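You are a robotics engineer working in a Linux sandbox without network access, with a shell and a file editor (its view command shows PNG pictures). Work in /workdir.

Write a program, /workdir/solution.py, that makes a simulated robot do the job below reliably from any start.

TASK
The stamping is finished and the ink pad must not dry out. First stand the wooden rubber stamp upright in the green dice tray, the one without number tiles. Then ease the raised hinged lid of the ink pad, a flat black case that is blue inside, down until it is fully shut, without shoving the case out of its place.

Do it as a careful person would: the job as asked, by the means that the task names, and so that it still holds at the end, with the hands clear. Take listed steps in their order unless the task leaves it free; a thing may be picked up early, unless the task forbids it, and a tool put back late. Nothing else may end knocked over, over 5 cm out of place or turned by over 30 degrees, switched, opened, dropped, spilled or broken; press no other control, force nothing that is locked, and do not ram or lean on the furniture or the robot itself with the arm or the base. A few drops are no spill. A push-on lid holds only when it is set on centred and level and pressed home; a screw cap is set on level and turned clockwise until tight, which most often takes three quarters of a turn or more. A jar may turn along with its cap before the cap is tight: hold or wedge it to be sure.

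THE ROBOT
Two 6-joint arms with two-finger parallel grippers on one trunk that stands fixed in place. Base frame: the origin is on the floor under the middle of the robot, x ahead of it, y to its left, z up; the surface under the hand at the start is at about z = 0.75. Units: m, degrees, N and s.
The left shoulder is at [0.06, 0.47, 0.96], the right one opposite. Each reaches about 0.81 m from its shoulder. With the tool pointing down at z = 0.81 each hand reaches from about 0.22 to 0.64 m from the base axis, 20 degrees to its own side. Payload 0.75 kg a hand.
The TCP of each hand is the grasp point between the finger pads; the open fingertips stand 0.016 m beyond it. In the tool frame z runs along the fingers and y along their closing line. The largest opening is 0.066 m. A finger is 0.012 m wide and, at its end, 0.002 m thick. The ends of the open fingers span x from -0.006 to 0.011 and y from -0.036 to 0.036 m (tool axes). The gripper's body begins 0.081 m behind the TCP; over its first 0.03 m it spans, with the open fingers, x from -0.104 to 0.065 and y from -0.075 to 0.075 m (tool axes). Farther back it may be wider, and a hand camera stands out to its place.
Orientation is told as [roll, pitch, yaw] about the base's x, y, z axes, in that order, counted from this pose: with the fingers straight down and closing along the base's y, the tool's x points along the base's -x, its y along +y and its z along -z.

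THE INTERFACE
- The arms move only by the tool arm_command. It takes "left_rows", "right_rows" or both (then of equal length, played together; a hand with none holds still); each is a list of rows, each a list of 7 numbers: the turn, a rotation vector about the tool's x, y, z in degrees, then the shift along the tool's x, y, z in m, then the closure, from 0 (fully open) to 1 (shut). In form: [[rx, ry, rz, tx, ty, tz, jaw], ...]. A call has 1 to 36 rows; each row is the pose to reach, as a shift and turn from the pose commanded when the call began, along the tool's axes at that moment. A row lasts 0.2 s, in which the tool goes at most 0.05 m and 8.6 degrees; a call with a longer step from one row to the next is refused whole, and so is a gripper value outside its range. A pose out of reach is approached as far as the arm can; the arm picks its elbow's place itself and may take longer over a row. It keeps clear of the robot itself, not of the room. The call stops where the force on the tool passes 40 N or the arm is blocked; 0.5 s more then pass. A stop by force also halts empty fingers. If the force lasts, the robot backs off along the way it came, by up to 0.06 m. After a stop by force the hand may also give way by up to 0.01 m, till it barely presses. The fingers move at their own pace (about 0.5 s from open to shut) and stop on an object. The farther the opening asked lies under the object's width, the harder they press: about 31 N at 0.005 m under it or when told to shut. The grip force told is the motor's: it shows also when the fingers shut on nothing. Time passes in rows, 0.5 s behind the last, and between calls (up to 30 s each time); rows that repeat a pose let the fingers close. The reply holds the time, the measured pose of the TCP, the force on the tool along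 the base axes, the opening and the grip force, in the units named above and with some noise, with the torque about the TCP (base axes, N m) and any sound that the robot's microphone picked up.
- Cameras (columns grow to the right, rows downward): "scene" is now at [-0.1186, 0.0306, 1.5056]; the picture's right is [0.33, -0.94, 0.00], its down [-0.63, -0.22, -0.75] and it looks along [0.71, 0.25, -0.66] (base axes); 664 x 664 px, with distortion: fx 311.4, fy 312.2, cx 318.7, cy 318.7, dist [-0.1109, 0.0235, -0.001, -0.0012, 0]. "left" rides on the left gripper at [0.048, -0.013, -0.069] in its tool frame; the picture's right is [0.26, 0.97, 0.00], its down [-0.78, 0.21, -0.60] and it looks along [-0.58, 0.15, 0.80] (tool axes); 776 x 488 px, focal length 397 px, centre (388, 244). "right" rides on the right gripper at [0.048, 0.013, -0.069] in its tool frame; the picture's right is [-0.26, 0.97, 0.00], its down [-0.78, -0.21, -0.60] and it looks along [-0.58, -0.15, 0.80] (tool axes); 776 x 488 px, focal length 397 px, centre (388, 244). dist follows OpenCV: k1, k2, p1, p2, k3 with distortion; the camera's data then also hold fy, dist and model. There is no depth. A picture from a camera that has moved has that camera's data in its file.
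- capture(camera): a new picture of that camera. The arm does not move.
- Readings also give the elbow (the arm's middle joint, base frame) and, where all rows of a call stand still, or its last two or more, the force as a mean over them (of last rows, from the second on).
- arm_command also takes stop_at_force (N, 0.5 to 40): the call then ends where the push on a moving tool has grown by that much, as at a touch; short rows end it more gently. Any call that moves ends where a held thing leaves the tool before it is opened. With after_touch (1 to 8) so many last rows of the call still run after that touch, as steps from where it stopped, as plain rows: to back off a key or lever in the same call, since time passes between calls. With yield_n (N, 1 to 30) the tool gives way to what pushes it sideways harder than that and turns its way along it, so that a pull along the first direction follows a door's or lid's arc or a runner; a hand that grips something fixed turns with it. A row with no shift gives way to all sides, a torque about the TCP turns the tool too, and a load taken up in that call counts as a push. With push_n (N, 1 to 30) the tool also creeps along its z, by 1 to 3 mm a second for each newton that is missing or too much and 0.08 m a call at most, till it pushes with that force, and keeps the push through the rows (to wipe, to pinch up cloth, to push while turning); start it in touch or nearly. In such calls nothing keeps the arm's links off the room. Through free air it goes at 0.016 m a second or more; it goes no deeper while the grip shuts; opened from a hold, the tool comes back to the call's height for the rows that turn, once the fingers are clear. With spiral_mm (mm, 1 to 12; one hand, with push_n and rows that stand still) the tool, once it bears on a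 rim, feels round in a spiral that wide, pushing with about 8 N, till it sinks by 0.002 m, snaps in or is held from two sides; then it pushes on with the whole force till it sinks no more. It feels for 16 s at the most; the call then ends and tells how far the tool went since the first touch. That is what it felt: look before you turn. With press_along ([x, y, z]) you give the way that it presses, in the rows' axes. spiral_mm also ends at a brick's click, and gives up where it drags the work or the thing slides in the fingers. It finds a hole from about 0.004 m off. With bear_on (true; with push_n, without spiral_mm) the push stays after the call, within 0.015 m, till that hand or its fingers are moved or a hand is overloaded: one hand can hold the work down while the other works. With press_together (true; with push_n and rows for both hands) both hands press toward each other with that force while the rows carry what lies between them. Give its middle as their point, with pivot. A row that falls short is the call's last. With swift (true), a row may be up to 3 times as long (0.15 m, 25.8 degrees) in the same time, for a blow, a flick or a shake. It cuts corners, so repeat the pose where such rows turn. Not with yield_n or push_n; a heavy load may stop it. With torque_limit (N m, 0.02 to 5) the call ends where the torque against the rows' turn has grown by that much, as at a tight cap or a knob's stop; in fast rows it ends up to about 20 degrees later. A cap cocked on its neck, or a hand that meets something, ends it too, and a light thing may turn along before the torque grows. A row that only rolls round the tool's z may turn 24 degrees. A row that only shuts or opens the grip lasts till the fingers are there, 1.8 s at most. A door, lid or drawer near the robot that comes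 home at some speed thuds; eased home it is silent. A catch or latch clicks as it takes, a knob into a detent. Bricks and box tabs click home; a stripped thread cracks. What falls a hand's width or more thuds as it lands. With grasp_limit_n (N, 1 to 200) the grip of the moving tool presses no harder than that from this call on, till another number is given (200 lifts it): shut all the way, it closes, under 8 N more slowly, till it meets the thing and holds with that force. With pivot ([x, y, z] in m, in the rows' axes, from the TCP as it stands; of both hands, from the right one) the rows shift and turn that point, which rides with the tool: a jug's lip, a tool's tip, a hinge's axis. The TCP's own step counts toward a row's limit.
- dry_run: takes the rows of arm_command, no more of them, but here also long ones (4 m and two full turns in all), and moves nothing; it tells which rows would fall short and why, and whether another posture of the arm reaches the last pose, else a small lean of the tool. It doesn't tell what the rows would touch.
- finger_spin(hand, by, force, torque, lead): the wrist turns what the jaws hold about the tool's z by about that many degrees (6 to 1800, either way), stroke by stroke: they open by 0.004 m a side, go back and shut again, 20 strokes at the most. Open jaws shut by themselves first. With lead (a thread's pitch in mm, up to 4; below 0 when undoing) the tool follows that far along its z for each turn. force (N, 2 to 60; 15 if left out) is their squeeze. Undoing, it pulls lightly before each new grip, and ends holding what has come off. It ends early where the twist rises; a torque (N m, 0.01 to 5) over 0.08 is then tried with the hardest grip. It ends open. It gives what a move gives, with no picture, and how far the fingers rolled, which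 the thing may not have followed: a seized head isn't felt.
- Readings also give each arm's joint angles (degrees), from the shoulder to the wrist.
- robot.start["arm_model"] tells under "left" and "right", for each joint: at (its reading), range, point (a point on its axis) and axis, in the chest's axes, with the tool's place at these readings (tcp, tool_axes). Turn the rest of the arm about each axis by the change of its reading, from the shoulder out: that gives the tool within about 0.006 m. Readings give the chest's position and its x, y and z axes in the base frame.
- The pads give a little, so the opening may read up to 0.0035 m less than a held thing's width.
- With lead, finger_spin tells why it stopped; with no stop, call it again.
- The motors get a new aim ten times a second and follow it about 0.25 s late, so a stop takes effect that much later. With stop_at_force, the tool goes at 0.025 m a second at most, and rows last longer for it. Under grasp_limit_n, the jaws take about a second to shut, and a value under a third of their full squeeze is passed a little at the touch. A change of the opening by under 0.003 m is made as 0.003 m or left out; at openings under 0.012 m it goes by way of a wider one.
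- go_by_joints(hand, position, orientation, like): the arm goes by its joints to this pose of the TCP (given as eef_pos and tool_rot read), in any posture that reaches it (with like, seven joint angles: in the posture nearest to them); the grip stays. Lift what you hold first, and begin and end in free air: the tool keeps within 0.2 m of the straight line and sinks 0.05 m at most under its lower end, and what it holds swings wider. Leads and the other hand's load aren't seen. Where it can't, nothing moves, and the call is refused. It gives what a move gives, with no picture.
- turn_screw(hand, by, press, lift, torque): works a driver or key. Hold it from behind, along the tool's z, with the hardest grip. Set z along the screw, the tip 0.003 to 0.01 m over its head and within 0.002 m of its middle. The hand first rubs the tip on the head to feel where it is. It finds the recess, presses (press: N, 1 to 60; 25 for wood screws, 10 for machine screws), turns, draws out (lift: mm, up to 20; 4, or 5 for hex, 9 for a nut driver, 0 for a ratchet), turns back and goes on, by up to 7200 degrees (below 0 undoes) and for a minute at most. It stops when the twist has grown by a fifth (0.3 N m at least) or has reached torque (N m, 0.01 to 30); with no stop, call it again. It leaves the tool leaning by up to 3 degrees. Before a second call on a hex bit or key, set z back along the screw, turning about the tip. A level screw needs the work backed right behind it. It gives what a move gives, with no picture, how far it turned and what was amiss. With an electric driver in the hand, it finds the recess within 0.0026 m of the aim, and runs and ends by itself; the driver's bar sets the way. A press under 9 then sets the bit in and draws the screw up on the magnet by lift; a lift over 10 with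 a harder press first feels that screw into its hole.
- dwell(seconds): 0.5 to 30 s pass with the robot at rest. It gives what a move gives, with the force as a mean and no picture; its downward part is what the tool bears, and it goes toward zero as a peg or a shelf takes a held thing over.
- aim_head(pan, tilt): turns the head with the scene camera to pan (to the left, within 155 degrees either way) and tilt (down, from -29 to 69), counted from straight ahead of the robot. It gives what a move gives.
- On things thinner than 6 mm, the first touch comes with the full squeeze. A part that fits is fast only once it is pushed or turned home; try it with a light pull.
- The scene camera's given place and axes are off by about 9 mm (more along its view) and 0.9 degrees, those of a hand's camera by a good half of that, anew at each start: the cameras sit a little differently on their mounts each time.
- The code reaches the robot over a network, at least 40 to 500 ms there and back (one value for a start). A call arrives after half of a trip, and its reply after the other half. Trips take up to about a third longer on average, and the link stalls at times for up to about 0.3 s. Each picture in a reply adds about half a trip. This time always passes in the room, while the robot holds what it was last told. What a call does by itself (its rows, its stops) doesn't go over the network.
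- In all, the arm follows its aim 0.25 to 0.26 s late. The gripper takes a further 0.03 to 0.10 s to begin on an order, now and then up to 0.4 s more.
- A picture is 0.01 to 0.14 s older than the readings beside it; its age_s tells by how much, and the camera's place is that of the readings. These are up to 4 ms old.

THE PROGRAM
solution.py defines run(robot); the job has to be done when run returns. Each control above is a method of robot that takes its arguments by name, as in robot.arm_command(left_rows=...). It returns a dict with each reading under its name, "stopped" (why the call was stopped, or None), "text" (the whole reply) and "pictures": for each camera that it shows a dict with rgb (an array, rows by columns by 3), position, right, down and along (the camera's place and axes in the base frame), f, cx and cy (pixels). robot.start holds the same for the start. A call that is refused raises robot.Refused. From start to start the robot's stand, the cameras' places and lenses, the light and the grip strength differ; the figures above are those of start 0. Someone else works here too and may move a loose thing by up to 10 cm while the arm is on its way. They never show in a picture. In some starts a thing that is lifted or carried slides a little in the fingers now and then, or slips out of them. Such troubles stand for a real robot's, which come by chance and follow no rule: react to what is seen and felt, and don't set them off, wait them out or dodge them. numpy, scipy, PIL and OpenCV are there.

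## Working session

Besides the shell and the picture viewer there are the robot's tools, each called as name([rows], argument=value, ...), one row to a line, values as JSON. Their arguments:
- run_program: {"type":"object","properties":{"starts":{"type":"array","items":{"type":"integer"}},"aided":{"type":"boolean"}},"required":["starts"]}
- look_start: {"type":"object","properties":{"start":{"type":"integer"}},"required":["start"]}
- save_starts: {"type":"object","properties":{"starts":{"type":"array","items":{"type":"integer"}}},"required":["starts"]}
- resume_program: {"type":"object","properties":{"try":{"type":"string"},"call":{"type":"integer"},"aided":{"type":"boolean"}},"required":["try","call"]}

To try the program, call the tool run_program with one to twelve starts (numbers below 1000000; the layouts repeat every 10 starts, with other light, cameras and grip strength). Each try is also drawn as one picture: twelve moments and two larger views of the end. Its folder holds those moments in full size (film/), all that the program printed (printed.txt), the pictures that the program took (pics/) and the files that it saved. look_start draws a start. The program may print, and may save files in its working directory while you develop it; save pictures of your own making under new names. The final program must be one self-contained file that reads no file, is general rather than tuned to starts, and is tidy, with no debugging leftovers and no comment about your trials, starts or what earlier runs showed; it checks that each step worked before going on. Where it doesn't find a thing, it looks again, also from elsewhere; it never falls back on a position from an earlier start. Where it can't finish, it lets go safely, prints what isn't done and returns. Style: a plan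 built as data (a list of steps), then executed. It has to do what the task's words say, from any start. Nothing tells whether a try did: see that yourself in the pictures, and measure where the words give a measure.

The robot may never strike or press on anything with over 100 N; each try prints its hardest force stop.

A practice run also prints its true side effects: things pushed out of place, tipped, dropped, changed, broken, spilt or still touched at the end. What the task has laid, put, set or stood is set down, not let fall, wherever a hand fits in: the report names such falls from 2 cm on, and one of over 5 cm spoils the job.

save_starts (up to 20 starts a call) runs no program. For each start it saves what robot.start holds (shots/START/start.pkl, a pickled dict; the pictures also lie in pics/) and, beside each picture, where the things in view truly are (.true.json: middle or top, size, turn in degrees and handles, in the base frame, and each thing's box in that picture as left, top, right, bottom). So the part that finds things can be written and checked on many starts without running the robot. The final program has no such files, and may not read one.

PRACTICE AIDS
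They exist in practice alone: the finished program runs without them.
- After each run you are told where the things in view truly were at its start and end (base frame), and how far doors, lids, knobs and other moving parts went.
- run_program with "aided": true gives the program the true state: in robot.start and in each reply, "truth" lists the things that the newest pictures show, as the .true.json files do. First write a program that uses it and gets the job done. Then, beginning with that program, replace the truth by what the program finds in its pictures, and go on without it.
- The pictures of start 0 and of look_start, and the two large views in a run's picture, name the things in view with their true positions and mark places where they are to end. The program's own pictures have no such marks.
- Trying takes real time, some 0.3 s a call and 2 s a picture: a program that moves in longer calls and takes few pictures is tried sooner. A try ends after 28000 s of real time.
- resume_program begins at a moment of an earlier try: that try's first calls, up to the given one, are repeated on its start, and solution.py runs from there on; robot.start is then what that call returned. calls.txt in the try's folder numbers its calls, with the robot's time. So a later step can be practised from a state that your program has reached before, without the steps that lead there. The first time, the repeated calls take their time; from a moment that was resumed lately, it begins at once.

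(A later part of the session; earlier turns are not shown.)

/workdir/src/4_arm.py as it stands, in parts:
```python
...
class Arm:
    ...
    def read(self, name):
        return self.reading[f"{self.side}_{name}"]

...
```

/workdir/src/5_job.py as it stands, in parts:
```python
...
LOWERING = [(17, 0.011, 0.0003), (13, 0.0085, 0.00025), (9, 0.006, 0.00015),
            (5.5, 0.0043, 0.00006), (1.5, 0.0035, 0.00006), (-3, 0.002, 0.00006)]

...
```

```bash
cd /workdir && sed -i 's/(-3, 0.002, 0.00006)/(-1, 0.0028, 0.00006)/' src/5_job.py && cat > a21.py <<'EOF'
import glob,re,sys,numpy as np
np.set_printoptions(precision=0, suppress=True, linewidth=200)
for pat in sys.argv[1:]:
  for d in sorted(glob.glob(f'runs/{pat}_start*')):
    try: t=open(d+'/dbg.txt').read()
    except: continue
    H=re.findall(r'held (\S+) (\[.*?\]) (\S+) (\S+) (\[.*?\]) (\S+)',t)
    if not H: continue
    rel=np.array([np.subtract(eval(h[1]),eval(h[4])) for h in H])*1e3
    print(d[5:], 'relz',rel[0,2].round(), (rel[1:,2]-rel[0,2]).min().round(), (rel[1:,2]-rel[0,2]).max().round(),'tilt',' '.join(h[2] for h in H[:9]),'w',H[0][5],H[-1][5])
EOF
python3 a21.py 011 015 019 022; grep -l "left the tool" runs/*/printed.txt runs/*/dbg.txt runs/*/calls.txt 2>/dev/null
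```

```text
011_start11 relz -16.0 -1.0 2.0 tilt 1 0 3 3 4 4 4 4 4 w 0.0274 0.0279
011_start20 relz -23.0 0.0 1.0 tilt 0 1 3 2 3 3 3 3 3 w 0.0276 0.0276
011_start21 relz -18.0 -1.0 3.0 tilt 0 1 3 2 3 3 3 3 3 w 0.0281 0.0278
011_start22 relz -25.0 0.0 2.0 tilt 0 3 3 2 2 2 3 3 3 w 0.0278 0.0278
011_start23 relz -20.0 0.0 2.0 tilt 0 2 2 2 2 2 2 2 2 w 0.0279 0.0279
011_start24 relz -25.0 -1.0 -0.0 tilt 0 1 6 6 7 7 7 6 6 w 0.0279 0.0281
015_start11 relz -16.0 -0.0 3.0 tilt 0 0 3 2 3 3 3 3 3 w 0.0278 0.0278
015_start20 relz -25.0 0.0 1.0 tilt 0 1 3 3 3 3 3 3 3 w 0.0278 0.0278
015_start23 relz -20.0 0.0 2.0 tilt 0 2 2 2 2 3 3 3 3 w 0.0276 0.0276
015_start24 relz -25.0 -1.0 -0.0 tilt 1 1 5 4 5 5 5 6 6 w 0.0277 0.0279
015_start27 relz -25.0 -1.0 0.0 tilt 0 1 1 1 2 2 2 1 1 w 0.0279 0.0279
015_start28 relz -22.0 -0.0 1.0 tilt 0 2 2 2 2 2 2 2 2 w 0.0282 0.028
015_start29 relz -25.0 0.0 2.0 tilt 0 2 3 3 3 3 3 3 3 w 0.0283 0.0283
015_start30 relz -24.0 -0.0 1.0 tilt 0 2 3 3 3 3 3 3 3 w 0.0279 0.0279
019_start22 relz -25.0 -1.0 0.0 tilt 1 4 7 6 7 7 6 7 7 w 0.0278 0.0281
019_start23 relz -21.0 -1.0 1.0 tilt 0 5 9 8 9 9 9 9 9 w 0.0279 0.0279
019_start29 relz -23.0 -1.0 2.0 tilt 0 2 3 3 4 3 4 4 4 w 0.028 0.028
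019_start30 relz -25.0 0.0 1.0 tilt 1 2 3 3 3 3 3 3 3 w 0.0281 0.0281
022_start22 relz -25.0 -1.0 1.0 tilt 0 4 8 7 8 8 8 8 8 w 0.0281 0.0281
022_start23 relz -20.0 -2.0 0.0 tilt 0 4 8 8 8 9 9 8 8 w 0.0279 0.0282
022_start29 relz -24.0 0.0 2.0 tilt 0 2 3 3 3 3 3 4 3 w 0.0283 0.028
022_start30 relz -24.0 1.0 1.0 tilt 0 1 3 3 3 3 3 3 3 w 0.0279 0.0279
runs/007_start11/printed.txt
```

```bash
cd /workdir && ls && cat build.sh && wc -l src/*.py && cat src/1_head.py src/2_models.py
```

```text
__pycache__
a1.py
a10.py
a11.py
a12.py
a13.py
a14.py
a15.py
a16.py
a17.py
a18.py
a19.py
a2.py
a20.py
a21.py
a3.py
a4.py
a5.py
a6.py
a7.py
a8.py
a9.py
build.sh
exp
fing.pkl
mont.py
pics
rep.py
runs
shots
solution.py
src
src_v1
start0
summ.py
view
#!/bin/bash
# build.sh [dbg [extra.py]]
cd /workdir; cat src/[1-9]_*.py > solution.py
[ "$1" = dbg ] && cat exp/dbg.py >> solution.py
[ -n "$2" ] && cat $2 >> solution.py
python3 -m py_compile solution.py && wc -l solution.py
  108 src/1_head.py
   63 src/2_models.py
  248 src/3_vision.py
  152 src/4_arm.py
  349 src/5_job.py
   63 src/6_plan.py
  983 total
"""Stand the rubber stamp in the green dice tray, then ease the ink pad's lid shut.

Things are found by fitting the outlines of simple solid models to colour edges in the
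pictures. The head camera gives rough places; the hand camera, calibrated on the fingers
that it sees, gives places relative to the hand. Lengths are in m, angles in degrees.
"""
from copy import copy
from dataclasses import dataclass, replace
from functools import cached_property
from itertools import product

import cv2
import numpy as np
from numpy.linalg import norm
from scipy.ndimage import map_coordinates
from scipy.optimize import least_squares
from scipy.spatial.transform import Rotation


class Trouble(Exception):
    """A step did not work."""


# ---------------------------------------------------------------- geometry

X, Y, Z = np.eye(3)


def turn(vector):
    return Rotation.from_rotvec(vector, degrees=True).as_matrix()


def turn_vector(matrix):
    return Rotation.from_matrix(matrix).as_rotvec(degrees=True)


def unit(vector):
    return vector / np.maximum(norm(vector, axis=-1, keepdims=True), 1e-12)


def bearing(vector):
    return np.degrees(np.arctan2(vector[1], vector[0]))


def angle_between(a, b):
    return np.degrees(np.arccos(np.clip(unit(a) @ unit(b), -1, 1)))


@dataclass(frozen=True)
class Pose:
    place: np.ndarray
    axes: np.ndarray
    lid: float = 0.0

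    def carry(self, points):
        """From this pose's own axes to the outer ones."""
        return np.asarray(points) @ self.axes.T + self.place

    def local(self, points):
        return (np.asarray(points) - self.place) @ self.axes

    def shifted(self, shift):
        return replace(self, place=self.place + shift)

    def __matmul__(self, inner):
        return Pose(self.carry(inner.place), self.axes @ inner.axes, inner.lid)

    @property
    def inverse(self):
        return Pose(-self.place @ self.axes, self.axes.T)

    def twist_to(self, other):
        """The shift and the turn that lead to the other pose, in the outer axes."""
        return np.r_[other.place - self.place, turn_vector(other.axes @ self.axes.T)]

    def twisted(self, twist):
        return Pose(self.place + twist[:3], turn(twist[3:]) @ self.axes)

    def way_through(self, waypoints, stride, swing):
        """Poses along straight lines, no farther apart than that shift and that turn."""
        poses = []
        for start, end in zip([self, *waypoints], waypoints):
            twist = start.twist_to(end)
            count = int(np.ceil(max(norm(twist[:3]) / stride, norm(twist[3:]) / swing, 1)))
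            poses += [start.twisted(twist * k / count) for k in range(1, count + 1)]
        return poses


ORIGIN = Pose(np.zeros(3), np.eye(3))


def box(xs, ys, zs):
    return np.array(list(product(xs, ys, zs)), float)


def rounded_box(xs, ys, zs, radius):
    """A box whose edges are cut back as if rounded."""
    corners = box(xs, ys, zs)
    inward = np.sign(corners.mean(0) - corners) * radius
    return np.vstack([corners + inward * cut for cut in (*(1 - np.eye(3)), *(0.3 + 0.7 * np.eye(3)))])


def lathe(profile):
    """Rings of points about the z axis, from (height, radius) pairs."""
    angles = np.radians(np.arange(0, 360, 15))
    return np.array([[r * np.cos(a), r * np.sin(a), z] for z, r in profile for a in angles])


# ---------------------------------------------------------------- what the things look like

@dataclass(frozen=True)
class Layer:
    """Convex parts of one colour, and parts that may stand in front of them."""
    colour: str
    parts: list
    blockers: list


TABLE = 0.75
WIDEST = 0.066  # the gripper's opening

# The ink pad's axes: from the middle of the blue face, x along the hinge, y toward it, z up.
PAD_HEIGHT = 0.009
HINGE = np.array([0, 0.0365, 0])
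BLUE_FACE = box((-0.051, 0.051), (-0.0317, 0.0317), [0])
CASE = rounded_box((-0.056, 0.056), (-0.0366, 0.0366), (-0.0062, -0.003), 0.001)
LID = rounded_box((-0.055, 0.055), (-0.0724, 0.001), (0.0009, 0.008), 0.0015)  # from the hinge, when shut
TAB = rounded_box((-0.015, 0.015), (-0.0775, -0.071), (0.0042, 0.007), 0.0008)

# The stamp's axes: from the middle of its knob, x along its block, z away from its foot.
KNOB_HEIGHT = 0.061
BLOCK = rounded_box((-0.031, 0.031), (-0.0147, 0.0147), (-0.055, -0.0437), 0.0023)
LABELS = [box((-0.028, 0.028), (side * 0.0135, side * 0.0147), (-0.057, -0.051)) for side in (-1, 1)]
NECK = lathe([(-0.0437, 0.0077), (-0.025, 0.007)])
KNOB = lathe([(-0.025, 0.007), (-0.005, 0.0157), (0, 0.0161), (0.005, 0.0156), (0.010, 0.0128), (0.017, 0)])

# The tray's axes: from the middle of its green floor, x along its longer side, z up.
TRAY_HEIGHT = 0.006
TRAY_FLOOR = np.array([0.216, 0.166])


def lid_pose(pad):
    return pad @ Pose(HINGE, turn(-pad.lid * X))


def ink_pad(pad):
    lid = [lid_pose(pad).carry(part) for part in (LID, TAB)]
    return [Layer("blue", [pad.carry(BLUE_FACE)], lid), Layer("grey", [pad.carry(CASE)] + lid, [])]


def rubber_stamp(stamp):
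    return [Layer("varnish", [stamp.carry(part) for part in (BLOCK, NECK, KNOB)], [stamp.carry(part) for part in LABELS])]


def tray_space(tray, margin=0.0, height=0.0):
    half = TRAY_FLOOR / 2 + margin
    return tray.carry(box((-half[0], half[0]), (-half[1], half[1]), (0, height)))


def finger_parts(gap, near, far, margin=0.0):
    """Both fingers in the tool's axes, between two distances back from their ends."""
    return [np.array([[x, side * (gap / 2 + y), 0.016 - s] for s in (near, far)
                      for x in (-0.0009 - 0.314 * s - margin, 0.0086 + 0.225 * s + margin)
                      for y in (0.074 * s - margin, 0.0022 + 0.359 * s + margin)]) for side in (-1, 1)]


def fingertips(hand):
    tips, roots = finger_parts(WIDEST, 0, 0.026), finger_parts(WIDEST, 0.024, 0.05, 0.001)
    return [Layer("grey", [hand.carry(part) for part in tips], [hand.carry(part) for part in roots])]
```

```bash
cd /workdir && cat src/3_vision.py src/4_arm.py
```

```text
# ---------------------------------------------------------------- pictures

def ramp(values, low, high):
    return np.clip((values - low) / (high - low), 0, 1).astype(np.float32)


COLOURS = {  # each from the logarithms of red, green and blue to a likeness between 0 and 1
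    "blue": lambda r, g, b: ramp(b - np.maximum(r, g), 0.2, 0.75),
    "green": lambda r, g, b: ramp(np.minimum(g - r, g - b + 0.2), 0.05, 0.35),
    "varnish": lambda r, g, b: ramp(np.minimum(g - b, r - g + 0.2) + 0.5 * np.maximum(np.minimum(r, g) - 4.4, 0), 0.0, 0.35),
    "grey": lambda r, g, b: 1 - ramp(np.maximum(r, g) - np.minimum(np.minimum(r, g), b), 0.05, 0.3),
}


def log_colours(rgb):
    return np.log(cv2.GaussianBlur(rgb.astype(np.float32), (0, 0), 0.8) + 8)


def colour_cast(logs):
    """The tint of pixels that are grey on the whole."""
    logs = logs.reshape(-1, 3)
    return np.median(logs - logs[:, 1:2], 0)


def sample(image, pixels):
    return map_coordinates(image, [pixels[..., 1], pixels[..., 0]], order=1, mode="nearest")


def camera_pose(picture):
    axes = np.column_stack([picture["right"], picture["down"], picture["along"]])
    return Pose(np.array(picture["position"], float), Rotation.from_matrix(axes).as_matrix())


class View:
    """A picture and where it was taken from.

    A hand's camera is placed by the tool's reading, which is turned by `skew` about the TCP
    to give the true attitude, and by the camera's `mount` on the tool.
    """

    def __init__(self, picture, holder=None, mount=ORIGIN, skew=np.eye(3), cast=0.0, fingers=()):
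        self.holder = holder or camera_pose(picture)
        self.mount = mount
        self.skew = skew
        self.focal = np.array([picture["f"], picture.get("fy", picture["f"])])
        self.centre = np.array([picture["cx"], picture["cy"]])
        self.radial = np.array(picture.get("dist", np.zeros(5)))[:2]
        self.logs = log_colours(picture["rgb"]) - np.float32(cast)
        self.size = np.array(self.logs.shape[1::-1])
        self.likeness = {}
        self.fingers = fingers

    def skewed(self, skew):
        other = copy(self)
        other.skew, other.hidden = skew, self.hidden
        return other

    def tool(self, skew=None):
        return Pose(self.holder.place, (self.skew if skew is None else skew) @ self.holder.axes)

    def camera(self, skew=None):
        return self.tool(skew) @ self.mount

    def colour(self, name):
        if name not in self.likeness:
            self.likeness[name] = COLOURS[name](*np.moveaxis(self.logs, 2, 0))
        return self.likeness[name]

    def project(self, points, skew=None):
        seen = self.camera(skew).local(points)
        flat = seen[..., :2] / np.maximum(seen[..., 2:], 0.005)
        square = np.minimum((flat ** 2).sum(-1, keepdims=True), 4)
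        return flat * (1 + self.radial[0] * square + self.radial[1] * square ** 2) * self.focal + self.centre

    def on_level(self, pixels, height):
        """The points at that height that show at these pixels."""
        flat = bent = (np.asarray(pixels) - self.centre) / self.focal
        for _ in range(8):
            square = (flat ** 2).sum(-1, keepdims=True)
            flat = bent / (1 + self.radial[0] * square + self.radial[1] * square ** 2)
        camera = self.camera()
        rays = np.concatenate([flat, np.ones_like(flat[..., :1])], -1) @ camera.axes.T
        return camera.place + rays * (height - camera.place[2]) / np.minimum(rays[..., 2:], -0.05)

    def mask(self, parts):
        image = np.zeros(self.size[::-1], np.uint8)
        for part in parts:
            cv2.fillConvexPoly(image, cv2.convexHull(np.round(self.project(part)).astype(np.int32)), 1)
        return image

    @cached_property
    def hidden(self):
        """Where the fingers or the picture's border keep an edge from being seen."""
        image = self.mask(self.tool().carry(part) for part in self.fingers)
        image[[0, -1]] = image[:, [0, -1]] = 1
        return cv2.dilate(image, np.ones((9, 9), np.uint8))

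    def pick(self, image, pixels):
        pixels = np.clip(np.round(pixels), 0, self.size - 1).astype(int)
        return image[pixels[..., 1], pixels[..., 0]]


@dataclass
class Outline:
    """Points along a layer's visible outline, each lying between two corners of its parts."""
    first: np.ndarray
    second: np.ndarray
    share: np.ndarray
    normals: np.ndarray

    def points(self, layer):
        corners = np.vstack(layer.parts)
        return corners[self.first] * (1 - self.share[:, None]) + corners[self.second] * self.share[:, None]


def trace(view, layer, spacing=4.0, clip=True):
    pieces, offset = [], 0
    for part in layer.parts:
        pixels = view.project(part).astype(np.float32)
        hull = cv2.convexHull(pixels, returnPoints=False).ravel()
        sides = pixels[np.roll(hull, -1)] - pixels[hull]
        lengths = norm(sides, axis=1)
        ends = np.cumsum(lengths)
        along = np.linspace(0, ends[-1], int(np.clip(ends[-1] / spacing, 16, 600)), endpoint=False)
        side = np.minimum(np.searchsorted(ends, along, side="right"), len(hull) - 1)
        share = 1 - (ends[side] - along) / np.maximum(lengths[side], 1e-6)
        pieces.append((offset + hull[side], offset + np.roll(hull, -1)[side], share,
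                       unit(sides[side][:, ::-1] * [1, -1])))
        offset += len(part)
    outline = Outline(*map(np.concatenate, zip(*pieces)))
    pixels = view.project(outline.points(layer))
    seen = view.pick(view.mask(layer.parts + layer.blockers), pixels + 2 * outline.normals) == 0
    seen &= view.pick(view.mask(layer.blockers), pixels - 2 * outline.normals) == 0
    if clip:
        seen &= view.pick(view.hidden, pixels) == 0
    return Outline(outline.first[seen], outline.second[seen], outline.share[seen], outline.normals[seen])


def snap(image, pixels, normals, reach):
    """The nearest clear outward fall of the image along each normal, and whether there is one."""
    steps = np.arange(-reach - 1.5, reach + 1.51, 0.5)
    lines = pixels[:, None] + steps[:, None] * normals[:, None]
    tangents = (normals[:, ::-1] * [1, -1])[:, None]
    profile = np.mean([sample(image, lines + k * tangents) for k in (-1.5, 0, 1.5)], 0)
    fall, steps = profile[:, :-6] - profile[:, 6:], steps[3:-3]
    best = np.argmax(fall * (1 - 0.4 * (steps / reach) ** 2), 1)
    peak = fall[np.arange(len(fall)), best]
    weights = np.clip(fall - peak[:, None] / 2, 0, None) * (np.abs(steps - steps[best, None]) <= 2.5)
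    offsets = (weights * steps).sum(1) / np.maximum(weights.sum(1), 1e-9)
    return pixels + offsets[:, None] * normals, peak > 0.15


@dataclass(frozen=True)
class Match:
    pose: Pose
    skew: np.ndarray
    support: float  # the share of the visible outline that lies on an edge
    count: int  # how many points of the outline lie on an edge


def fit(view, model, guess, place, attitude=(0, 0, 0), skew=0.0, lid=0.0, start=None, reaches=(10, 6, 4, 3)):
    """Bring the model's outline onto the picture's edges.

    place, attitude, skew and lid tell how far off the guess and the view's skew may be.
    """
    slack = np.concatenate([np.broadcast_to(s, n) for s, n in ((place, 3), (attitude, 3), (skew, 3), (lid, 1))])
    free = slack > 0

    def state(x):
        change = np.zeros(10)
        change[free] = x * slack[free]
        pose = Pose(guess.place + change[:3], turn(change[3:6]) @ guess.axes, guess.lid + change[9])
        return pose, turn(change[6:9]) @ view.skew

    def misfit(x):
        pose, skewed = state(x)
        return np.concatenate([((view.project(o.points(layer), skewed) - edges) * o.normals).sum(1)[found]
                               for layer, o, (edges, found) in zip(model(pose), outlines, snapped)])

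    def cost(x):
        errors = misfit(x) / scale
        return np.concatenate([np.sign(errors) * np.sqrt(np.log1p(errors ** 2)), x])

    start = start or guess
    x = np.r_[start.place - guess.place, turn_vector(start.axes @ guess.axes.T), 0, 0, 0, start.lid - guess.lid]
    x = x[free] / slack[free]
    for reach in reaches:
        pose, skewed = state(x)
        trial = view.skewed(skewed)
        layers = model(pose)
        outlines = [trace(trial, layer) for layer in layers]
        snapped = [snap(view.colour(layer.colour), trial.project(o.points(layer)), o.normals, reach)
                   for layer, o in zip(layers, outlines)]
        scale = max(reach / 4, 1.0)
        x = least_squares(cost, x, method="lm", max_nfev=25 * len(x), xtol=1e-4, ftol=1e-4).x
    count = int((np.abs(misfit(x)) < 1.5).sum())
    return Match(*state(x), count / max(sum(len(o.share) for o in outlines), 1), count)


def search(view, model, guesses, radius, step, keep=3):
    """Slide each guess over a level grid; the poses whose outlines have the most contrast."""
    ticks = np.arange(-round(radius / step), round(radius / step) + 1) * step
    shifts = box(ticks, ticks, [0])
    soft, ranked = {}, []
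    for guess in guesses:
        contrast, count = np.zeros(len(shifts)), 1
        for layer in model(guess):
            if layer.colour not in soft:
                soft[layer.colour] = cv2.GaussianBlur(view.colour(layer.colour), (0, 0), 1.5)
            outline = trace(view, layer, spacing=8, clip=False)
            pixels = view.project(outline.points(layer) + shifts[:, None])
            fall = (view.pick(soft[layer.colour], pixels - 4 * outline.normals)
                    - view.pick(soft[layer.colour], pixels + 4 * outline.normals))
            contrast += (fall * (view.pick(view.hidden, pixels) == 0)).sum(1)
            count += len(outline.share)
        ranked.append((contrast.max() / count, guess.shifted(shifts[contrast.argmax()])))
    return [pose for _, pose in sorted(ranked, key=lambda entry: -entry[0])[:keep]]


def patches(view, colour, height, size):
    """Level rectangles of that colour and about that size, the best first."""
    mask = cv2.morphologyEx((view.colour(colour) > 0.55).astype(np.uint8), cv2.MORPH_CLOSE, np.ones((5, 5), np.uint8))
    found = []
    for contour in cv2.findContours(mask, cv2.RETR_EXTERNAL, cv2.CHAIN_APPROX_NONE)[0]:
        if cv2.contourArea(contour) < 40:
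            continue
        middle, sides, yaw = cv2.minAreaRect(view.on_level(contour[:, 0], height)[:, :2].astype(np.float32))
        if sides[0] < sides[1]:
            sides, yaw = sides[::-1], yaw + 90
        mismatch = np.abs(np.log(np.maximum(sides, 1e-3) / np.asarray(size))).max()
        if mismatch < 0.35:
            found.append((mismatch, Pose(np.array([*middle, height]), turn(((yaw + 90) % 180 - 90) * Z))))
    return [pose for _, pose in sorted(found, key=lambda entry: entry[0])]


def within(view, image, part):
    """The image's values where a convex part shows."""
    return image[view.mask([part]) > 0]


def is_plain_tray(view, tray):
    """The whole floor is bare felt, and no pale number tiles stand along the rim."""
    felt = view.colour("green") > 0.55
    floor = within(view, felt, tray_space(tray, -0.015))
    paleness = view.logs[..., :2].min(2) - np.median(view.logs[..., 1][felt & (view.mask([tray_space(tray)]) > 0)])
    return floor.mean() > 0.8 and within(view, paleness > 0.5, tray_space(tray, 0.01, 0.06)).mean() < 0.1


# ---------------------------------------------------------------- the arm

FINGERS_DOWN = np.diag([-1.0, 1.0, -1.0])
SHOULDERS = {"left": np.array([0.06, 0.47, 0.96]), "right": np.array([0.06, -0.47, 0.96])}
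WRIST = np.array([0, 0, -0.2])  # in the tool's axes
WRIST_REACH = 0.575
ROW_TIME = 0.2
ROWS_A_CALL = 36
TURN_A_ROW = 5.0
PLAY = np.array([0.12, 1.0, 0, 0.3, 0, 0.2, 0])  # about how far each joint's command leads before friction yields
LEARNING = np.array([0.6, 1.0, 0, 0.6, 0.4, 0.5, 0.4])  # how much of a joint's newly seen lead is believed


def leaning(heading, lean, roll=0.0):
    """Tool axes with the fingers pointing down and leaning toward that heading."""
    return turn(heading * Z) @ turn(-lean * Y) @ turn(roll * Z) @ FINGERS_DOWN


class Arm:
    """One arm and its camera. Poses have the places that the arm reads and true attitudes."""

    def __init__(self, robot, side):
        self.robot, self.side = robot, side
        self.shoulder = SHOULDERS[side]
        self.reading = robot.start
        self.commanded = self.measured
        self.leads = {1: PLAY, -1: -PLAY}  # by the way that a joint turns
        self.gap = WIDEST
        self.skew = np.eye(3)
        self.told_mount = self.measured.inverse @ camera_pose(robot.start["pictures"][side])
        self.mount = self.told_mount
        self.cast = 0.0

    def read(self, name):
        return self.reading[f"{self.side}_{name}"]

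    @property
    def measured(self):
        axes = Rotation.from_euler("xyz", self.read("tool_rot"), degrees=True).as_matrix() @ FINGERS_DOWN
        return Pose(np.array(self.read("eef_pos"), float), axes)

    @property
    def pose(self):
        """Where the hand is."""
        return Pose(self.measured.place, self.skew @ self.measured.axes)

    @property
    def aim(self):
        """Where the hand was last told to go."""
        return Pose(self.commanded.place, self.skew @ self.commanded.axes)

    def as_read(self, pose):
        return Pose(pose.place, self.skew.T @ pose.axes)

    def heading_to(self, place):
        return bearing(place - self.shoulder)

    def easiest(self, poses):
        """The first pose that is well within reach, or else the nearest one."""
        return min(poses, key=lambda pose: max(norm(pose.carry(WRIST) - self.shoulder), WRIST_REACH))

    def jacobian(self):
        """The TCP's shift and turn for one degree of each joint."""
        model = self.robot.start["arm_model"][self.side]
        link = Pose(np.array(self.robot.start["chest position"]), np.array(self.robot.start["chest axes"]).T)
        columns = []
        for at, point, axis, angle in zip(model["at"], model["point"], model["axis"], self.read("joint angles")):
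            along, swing = link.axes @ axis, turn((angle - at) * np.array(axis))
            columns.append([*np.radians(np.cross(along, self.measured.place - link.carry(point))), *along])
            link = link @ Pose(point - swing @ point, swing)
        return np.array(columns).T

    def send(self, poses):
        for first in range(0, len(poses), ROWS_A_CALL):
            part = poses[first:first + ROWS_A_CALL]
            changes = [self.commanded.inverse @ pose for pose in part]
            rows = np.array([[*turn_vector(change.axes), *change.place, 1 - self.gap / WIDEST] for change in changes])
            self.reading = self.robot.arm_command(**{f"{self.side}_rows": rows.tolist()})
            self.commanded = part[-1]
            if self.reading["stopped"] or "out of reach" in self.reading["text"]:
                self.commanded = self.measured
                raise Trouble(f"the arm stopped: {self.reading['stopped'] or 'out of reach'}")

    def move(self, *waypoints, speed=0.1, hold=0):
        """A plain move, which may end a centimetre or two off."""
        poses = self.commanded.way_through([self.as_read(pose) for pose in waypoints], speed * ROW_TIME, TURN_A_ROW)
        self.send(poses + poses[-1:] * hold)

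    def nudge(self, goal, speed):
        """A short, exact move: each joint is given the lead that it needs, and that lead is learnt."""
        start, goal, jacobian = self.measured, self.as_read(goal), self.jacobian()
        to_joints = np.linalg.pinv(jacobian, rcond=1e-4)
        change, lead = to_joints @ start.twist_to(goal), to_joints @ start.twist_to(self.commanded)
        ways = np.where(PLAY > 0, np.sign(change) * (np.abs(change) > 0.04), 1)
        needed = np.select([ways == way for way in self.leads], list(self.leads.values()), lead)
        taut = self.commanded.way_through([start.twisted(jacobian @ needed)], 0.008, 1.0)
        onward = taut[-1].way_through([goal.twisted(jacobian @ needed)], speed * ROW_TIME, 1.5)
        self.send(taut + onward + onward[-1:] * 3)
        lead = to_joints @ self.measured.twist_to(self.commanded)
        self.leads = {way: known + (ways == way) * LEARNING * (lead - known) for way, known in self.leads.items()}

    def glide(self, *waypoints, speed, stride=0.01, within=None):
        """Follow straight lines closely, and go on correcting the end till it is within that distance."""
        for pose in self.pose.way_through(waypoints, stride, TURN_A_ROW):
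            self.nudge(pose, speed)
        for _ in range(4):
            if within and norm(self.pose.place - waypoints[-1].place) > within:
                self.nudge(waypoints[-1], min(speed, 0.005))

    def creep(self, place, speed):
        """Inch on till that place is passed. The attitude's command is left alone, as any change may jerk the wrist."""
        course = unit(place - self.pose.place)
        for _ in range(30):
            rest = place - self.pose.place
            if rest @ course < 0.001:
                return
            self.send([self.commanded.shifted(row * ROW_TIME * speed * unit(rest)) for row in range(1, 26)])

    def set_gap(self, gap):
        self.gap = min(gap, WIDEST)
        self.send([self.commanded] * 4)

    def picture(self):
        return self.robot.capture(camera=self.side)["pictures"][self.side]

    def look(self):
        picture = self.picture()
        return View(picture, camera_pose(picture) @ self.told_mount.inverse, self.mount, self.skew, self.cast,
                    finger_parts(self.read("gripper_width"), 0, 0.06))

    def viewpoint(self, target, distance, heading):
        """A pose from which the camera has the target in its clear view above the fingers."""
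        outward = self.heading_to(target)
        sight = self.mount.carry(distance * unit(np.array([0, -0.24, 1])))
        attitudes = [leaning(outward, lean, heading - outward) for lean in (0, 10, 20, 30, 40)]
        return self.easiest([Pose(target - axes @ sight, axes) for axes in attitudes])

    def calibrate(self, pictures):
        """Find how the camera really sits, and its tint, from the open fingers in these pictures."""
        view = View(pictures[0], ORIGIN, self.told_mount)
        on_fingers = view.mask(finger_parts(WIDEST, 0.012, 0.05, -0.003)) > 0
        cast = colour_cast(np.vstack([log_colours(picture["rgb"])[on_fingers] for picture in pictures]))
        view.likeness["grey"] = np.mean([View(picture, cast=cast).colour("grey") for picture in pictures], 0)
        depths = [ORIGIN.shifted(depth * Z) for depth in np.linspace(-0.014, 0.014, 15)]
        matches = [fit(view, fingertips, ORIGIN, place=0.005, attitude=0.3, start=start, reaches=(8, 5, 3))
                   for start in search(view, fingertips, depths, radius=0.012, step=0.001)]
        best = max(matches, key=lambda match: match.support)
        if best.support < 0.75:
            raise Trouble("the fingers do not stand out in the hand camera's pictures")
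        self.mount, self.cast = best.pose.inverse @ self.told_mount, cast
```

```bash
cd /workdir && cat src/5_job.py
```

```text
# ---------------------------------------------------------------- the job

CLEAR_HEIGHT = TABLE + 0.16  # the TCP passes over the stamp, the lid and the tray at this height
KNOB_IN_HAND = np.array([0.003, 0, 0.002])
APPROACH = unit(np.array([-0.4, 0, 0.92]))  # in the tool's axes; keeps the stamp in the camera's view
GRIP_LEAN = 35.0
FINGERTIP = np.array([0.004, 0, 0.019])  # as far as a fingertip bears

SHUT = 10.0  # a lid that seems lower than this cannot stay up by itself
TAB_REACH = 0.0775
TAB_ANGLE = 3.5  # how far the tab's end stands above the lid's plane, seen from the hinge
# The way of the lower finger while the tab rests on it: angle, depth and speed. The depth only lessens,
# or the tab would wedge and shove the case. The tip leaves between the case's front edge and the tab's end.
LOWERING = [(17, 0.011, 0.0003), (13, 0.0085, 0.00025), (9, 0.006, 0.00015),
            (5.5, 0.0043, 0.00006), (1.5, 0.0035, 0.00006), (-1, 0.0028, 0.00006)]


def best_of(matches, support, count):
    good = [match for match in matches if match.support >= support and match.count >= count]
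    return max(good, key=lambda match: match.support * match.count, default=None)


class Job:
    """What is known of the things, and the steps that act on them."""

    def __init__(self, robot):
        self.robot = robot
        self.arms = {side: Arm(robot, side) for side in SHOULDERS}
        self.arm = None
        self.tray = self.pad = self.stamp = None
        self.held = None  # the stamp's pose in the tool's axes
        self.head_error = np.zeros(3)  # what the head camera's places lack
        self.finger_pictures = []

    def holds_stamp(self):
        return self.held is not None

    def lid_is_down(self):
        return self.pad.lid < SHUT

    # -------- looking round

    def spread_arms(self):
        for arm in self.arms.values():
            arm.move(Pose(np.array([0.30, np.sign(arm.shoulder[1]) * 0.40, TABLE + 0.33]), FINGERS_DOWN))

    def head_view(self):
        picture = self.robot.capture(camera="scene")["pictures"]["scene"]
        return View(picture, cast=colour_cast(log_colours(picture["rgb"])))

    def scan(self, finder, name):
        """Turn the head from place to place till the finder sees its thing."""
        for pan, tilt in ((0, 55), (20, 50), (-20, 50), (0, 40), (45, 45), (-45, 45)):
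            self.robot.aim_head(pan=pan, tilt=tilt)
            found = finder(self.head_view())
            if found:
                return found
        raise Trouble(f"the head camera does not show {name}")

    @staticmethod
    def tray_in(view):
        trays = patches(view, "green", TABLE + TRAY_HEIGHT, TRAY_FLOOR)
        return next((tray for tray in trays if is_plain_tray(view, tray)), None)

    @staticmethod
    def pad_in(view):
        guesses = [Pose(patch.place, patch.axes @ turn(flip * Z), 110.0) for flip in (0, 180)
                   for patch in patches(view, "blue", TABLE + PAD_HEIGHT, np.ptp(BLUE_FACE, axis=0)[:2])]
        best = best_of([fit(view, ink_pad, guess, (0.005, 0.005, 0), (0, 0, 4), lid=10, reaches=(4, 3, 3))
                        for guess in guesses], support=0.4, count=15)
        return best and best.pose

    def spot_pad(self):
        self.pad = self.scan(self.pad_in, "the open ink pad")
        self.arm = self.arms["right" if self.pad.axes[1, 1] > 0 else "left"]  # the side that the lid faces

    def beside_pad(self, distance):
        """A place over the table on the working arm's side of the ink pad."""
        return np.array([self.pad.place[0] - 0.06, self.pad.place[1] + np.sign(self.arm.shoulder[1]) * distance,
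                         CLEAR_HEIGHT])

    def travel(self, goal):
        """Go to a pose by a way that passes over everything near the pad and the tray."""
        arm = self.arm
        over = [pose.shifted(max(CLEAR_HEIGHT - pose.place[2], 0) * Z) for pose in (arm.aim, goal)]
        arm.move(over[0], speed=0.05)
        arm.move(over[1], hold=2)
        if goal.place[2] < CLEAR_HEIGHT:
            arm.move(goal, speed=0.04, hold=2)

    def calibrate(self):
        for _ in range(3):
            number = len(self.finger_pictures)
            self.travel(Pose(self.beside_pad(0.14 + 0.02 * (number % 3)), leaning(17 * (number % 5) - 25, 0)))
            self.finger_pictures.append(self.arm.picture())
        self.arm.calibrate(self.finger_pictures)

    def look_down_on(self, target, heading, distance=0.25):
        self.travel(self.arm.viewpoint(target, distance, heading))
        return self.arm.look()

    def locate_pad(self, view, radius, lids):
        """Fit the whole ink pad; as it lies level, this also tells the hand's true attitude."""
        guesses = [Pose(self.pad.place, turn(yaw * Z) @ self.pad.axes, lid) for yaw in (-6, 0, 6) for lid in lids]
        starts = search(view, ink_pad, guesses, radius, step=0.004, keep=4)
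        best = best_of([fit(view, ink_pad, replace(start, axes=self.pad.axes), 0.02, (0, 0, 1.5), skew=4, lid=15,
                            reaches=(14, 10, 6, 4, 3)) for start in starts], support=0.6, count=100)
        if best:
            self.pad, self.arm.skew = best.pose, best.skew
        return best

    def find_pad(self):
        for distance, radius, swing in ((0.20, 0.05, 0), (0.28, 0.14, 0), (0.28, 0.14, 30), (0.28, 0.14, -30)):
            heading = (bearing(self.pad.axes[:, 0]) + 90) % 180 - 90 + swing
            view = self.look_down_on(self.pad.carry([0, 0.02, 0.03]), heading, distance)
            if self.locate_pad(view, radius, (self.pad.lid, 0, 80, 110, 140)):
                return
        raise Trouble("the hand camera does not show the ink pad")

    def measure_pad(self):
        """The pad is seen by both cameras, which ties the head's places to the hand's."""
        from_head = self.pad.place
        self.find_pad()
        self.head_error = self.pad.place - from_head

    def find_tray(self):
        self.travel(replace(self.arm.aim, place=self.beside_pad(0.08)))
        self.tray = self.scan(self.tray_in, "the plain green tray").shifted(self.head_error)

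    def check_tray(self):
        view = self.head_view()
        tray, felt = self.tray.shifted(-self.head_error), view.colour("green") > 0.55
        inside, about = (within(view, felt, tray_space(tray, margin)).sum() for margin in (0.01, 0.12))
        if inside <= 0.95 * about:
            raise Trouble("the tray is no longer where it was seen")

    # -------- the stamp

    def locate_stamp(self, view, guesses, radius, step, attitude, support=0.7):
        starts = search(view, rubber_stamp, guesses, radius, step, keep=4)
        best = best_of([fit(view, rubber_stamp, start, 0.012, attitude) for start in starts], support, count=35)
        return best and best.pose

    def stamp_near(self, view, spot):
        standing = [Pose(np.array([*spot[:2], self.pad.place[2] + KNOB_HEIGHT]), turn(yaw * Z))
                    for yaw in range(0, 180, 15)]
        return self.locate_stamp(view, standing, 0.10, 0.004, (2, 2, 8))

    def find_stamp(self):
        likely = self.stamp.place if self.stamp else self.pad.place
        around = [likely + shift for shift in (0.12 * X, -0.12 * X, 0.12 * Y, -0.12 * Y)]
        for spot in (likely, self.pad.place, self.tray.place, *around):
            spot = np.array([*spot[:2], TABLE + 0.03])
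            stamp = self.stamp_near(self.look_down_on(spot, self.arm.heading_to(spot)), spot)
            if stamp:
                self.stamp = stamp
                return
        raise Trouble("the hand camera does not show the stamp")

    def grip_stamp(self):
        arm = self.arm
        axes = leaning(arm.heading_to(self.stamp.place), GRIP_LEAN)

        def short_of_knob(distance):
            return Pose(self.stamp.place - axes @ (KNOB_IN_HAND + distance * APPROACH), axes)

        def look_again(radius):
            guesses = [self.stamp.shifted(rise * radius * Z) for rise in (-0.3, 0, 0.3)]
            stamp = self.locate_stamp(arm.look(), guesses, radius, radius / 12, 3, support=0.55)
            if not stamp:
                raise Trouble("the stamp is no longer where it was seen")
            self.stamp = replace(self.stamp, place=stamp.place)

        self.travel(short_of_knob(0.08))
        look_again(0.03)
        arm.set_gap(0.054)
        arm.glide(short_of_knob(0.03), speed=0.02, stride=0.03)
        look_again(0.012)
        arm.glide(short_of_knob(0), speed=0.012, stride=0.016)
        look_again(0.008)
        arm.glide(short_of_knob(0), speed=0.005, within=0.0015)
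        self.held = arm.pose.inverse @ self.stamp
        arm.set_gap(0)
        self.check_grip()

    def check_grip(self):
        if not 0.018 < self.arm.read("gripper_width") < 0.036:
            raise Trouble("the stamp's knob is not between the fingers")

    def over_tray(self, height):
        """The hand's pose that has the stamp upright, that high over the tray and well clear of its rim."""
        arm = self.arm
        axes = leaning(arm.heading_to(self.tray.place), GRIP_LEAN)
        up = axes @ self.held.axes[:, 2]
        axes = turn(unit(np.cross(up, Z)) * angle_between(up, Z)) @ axes
        room = TRAY_FLOOR / 2 - 0.05
        toward_arm = np.clip(self.tray.local(arm.shoulder)[:2], -room, room)
        knobs = [self.tray.carry([*part * toward_arm, KNOB_HEIGHT]) for part in (-0.3, 0, 0.35, 0.7, 1)]
        return arm.easiest([Pose(knob - axes @ self.held.place, axes) for knob in knobs]).shifted(height * Z)

    def carry_stamp(self):
        arm = self.arm
        over_lid = self.over_tray(TAB_REACH + 0.03)
        arm.move(arm.aim.shifted((over_lid.place[2] - arm.aim.place[2]) * Z), speed=0.04)
        self.check_grip()
        arm.move(over_lid, speed=0.06, hold=4)
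        self.check_grip()
        self.check_tray()

    def feel_down(self, depth):
        """Sink in small steps till the hand stalls; then take most of the weight off again."""
        arm = self.arm
        heights, forces = [], []
        for _ in range(int(depth / 0.004) + 3):
            arm.move(arm.aim.shifted(-0.004 * Z), speed=0.005, hold=2)
            heights.append(arm.measured.place[2])
            forces.append(arm.read("mean force")[2])
            stalled = sum(height - heights[-1] < 0.002 for height in heights[:-1])
            if stalled >= 3 or stalled == 2 and forces[-1] - forces[-3] > 1.5:
                arm.move(arm.aim.shifted((heights[-1] - arm.aim.place[2] - 0.004) * Z), speed=0.01)
                return
        raise Trouble("the stamp does not come to stand on anything")

    def set_stamp_down(self):
        arm = self.arm
        arm.glide(self.over_tray(0.05), speed=0.03, stride=0.03)
        self.check_tray()
        arm.glide(self.over_tray(0.018), speed=0.02, stride=0.016)
        self.feel_down(0.04)
        self.check_grip()
        if arm.pose.place[2] > self.over_tray(0.02).place[2]:
            raise Trouble("the stamp has met something above the tray's floor")
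        self.let_go()

    def let_go(self):
        arm = self.arm
        self.stamp, self.held = arm.pose @ self.held, None
        arm.set_gap(0.054)
        arm.glide(arm.pose.shifted(0.025 * Z - 0.04 * arm.pose.axes[:, 2]), speed=0.025, stride=0.03)
        arm.set_gap(WIDEST)

    def check_stamp(self):
        self.find_stamp()
        inside = np.abs(self.tray.local(self.stamp.place)[:2]) < TRAY_FLOOR / 2 - 0.02
        if not inside.all() or angle_between(self.stamp.axes[:, 2], Z) > 10:
            raise Trouble("the stamp does not stand upright in the tray")

    # -------- the lid

    def at_lid(self, angle, depth, aside=0.0):
        """The hand's pose with its fingers sloping down toward the hinge, and closing across it.

        The tab's end, when at that angle, lies `depth` in from the fingertips and `aside` from
        the middle between them, toward the lower finger.
        """
        slope = np.interp(angle, (58, 115, 155), (62, 90, 115))
        axes = self.pad.axes @ turn((90 - slope) * X) @ FINGERS_DOWN
        between_tips = self.pad.carry(HINGE - turn(-angle * X) @ (TAB_REACH * Y)) + axes @ [0, aside, depth]
        if self.pad.axes[0, 0] < 0:  # keep the camera on the robot's side
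            axes = axes @ turn(180 * Z)
        attitudes = [axes @ turn(-lean * Y) for lean in range(0, 30, 3)]  # leaning along the hinge gives more reach
        return self.arm.easiest([Pose(between_tips - axes @ FINGERTIP, axes) for axes in attitudes])

    def astride(self, lid, depth):
        return self.at_lid(lid + TAB_ANGLE, depth)

    def track_pad(self, lid, slack=0.004):
        """Refit the ink pad from close by, where only a part of it shows."""
        view = self.arm.look()
        guesses = [replace(self.pad.shifted(rise * slack * Z), lid=lid + more) for rise in (-1, 0, 1) for more in (-4, 0, 4)]
        matches = [fit(view, ink_pad, replace(self.pad, lid=lid), slack, skew=250 * slack, lid=6, start=start,
                       reaches=(16, 10, 6, 4, 3)) for start in search(view, ink_pad, guesses, 3 * slack, slack / 2, keep=5)]
        best = best_of(matches, support=0.65, count=100)
        if best:
            self.pad, self.arm.skew = best.pose, best.skew
        return best

    def straddle_lid(self):
        arm = self.arm
        arm.move(self.astride(self.pad.lid, -0.037), speed=0.04)
        arm.set_gap(0.036)
        for depth in (-0.027, -0.007):
            arm.glide(self.astride(self.pad.lid, depth), speed=0.015, stride=0.02)
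            if not self.track_pad(self.pad.lid):
                raise Trouble("the ink pad is no longer where it was seen")
        arm.glide(self.astride(self.pad.lid, 0.016), speed=0.008, within=0.002)
        arm.set_gap(0.028)

    def swing_lid(self, start, end, speed):
        lids = np.linspace(start, end, int(abs(end - start) / 6) + 2)[1:]
        self.arm.glide(*[self.astride(lid, np.interp(lid, (55, 100), (0.024, 0.016))) for lid in lids], speed=speed)

    def tip_lid(self):
        """The upper finger pushes the lid till its own weight lays it on the lower one."""
        arm = self.arm
        stops = np.linspace(self.pad.lid, 62, int(max(self.pad.lid - 62, 0) / 30) + 2)
        for start, end in zip(stops, stops[1:]):
            self.swing_lid(start, end, 0.007)
            if not self.track_pad(end + 7) or self.pad.lid > end + 18:
                raise Trouble("the lid has not come along with the fingers")
        arm.set_gap(0.018)
        self.swing_lid(62, 40, 0.003)

    def lower_lid(self):
        arm = self.arm
        for gap in (0.022, 0.026, 0.030, 0.034):  # so that the upper finger ends above the shut lid
            arm.set_gap(gap)
        aside = arm.read("gripper_width") / 2
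        self.track_pad(26)
        arm.nudge(self.at_lid(22, 0.0135, aside), 0.003)
        for angle, depth, speed in LOWERING:
            if angle > 8:
                self.track_pad(angle + 2, slack=0.001)
            arm.creep(self.at_lid(angle, depth, aside).place, speed)
        outward = -self.pad.axes[:, 1]
        arm.glide(arm.pose.shifted(0.008 * outward), speed=0.003)
        arm.glide(arm.pose.shifted(0.02 * outward + 0.03 * Z), speed=0.015, stride=0.02)
        arm.set_gap(WIDEST)
        self.pad = replace(self.pad, lid=0.0)

    def check_lid(self):
        self.find_pad()
        if not self.lid_is_down():
            raise Trouble("the lid is not shut")

    # -------- getting clear

    def withdraw(self):
        """Lift the hand clear, with the stamp if that is still in it."""
        arm = self.arm
        if not arm:
            return
        if self.holds_stamp() and arm.read("gripper_width") < 0.01:
            self.stamp, self.held = arm.pose @ self.held, None
        if not self.holds_stamp():
            arm.set_gap(max(arm.read("gripper_width"), 0.036))
        self.travel(arm.aim.shifted(max(CLEAR_HEIGHT + 0.03 - arm.aim.place[2], 0) * Z))
        if not self.holds_stamp():
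            arm.set_gap(WIDEST)

    def give_up(self):
        """Stand the stamp down, if it is in the hand, and get clear."""
        if self.holds_stamp():
            self.travel(replace(self.arm.aim, place=self.beside_pad(0.12) - 0.06 * Z))
            self.feel_down(0.08)
            self.let_go()
        self.withdraw()
```

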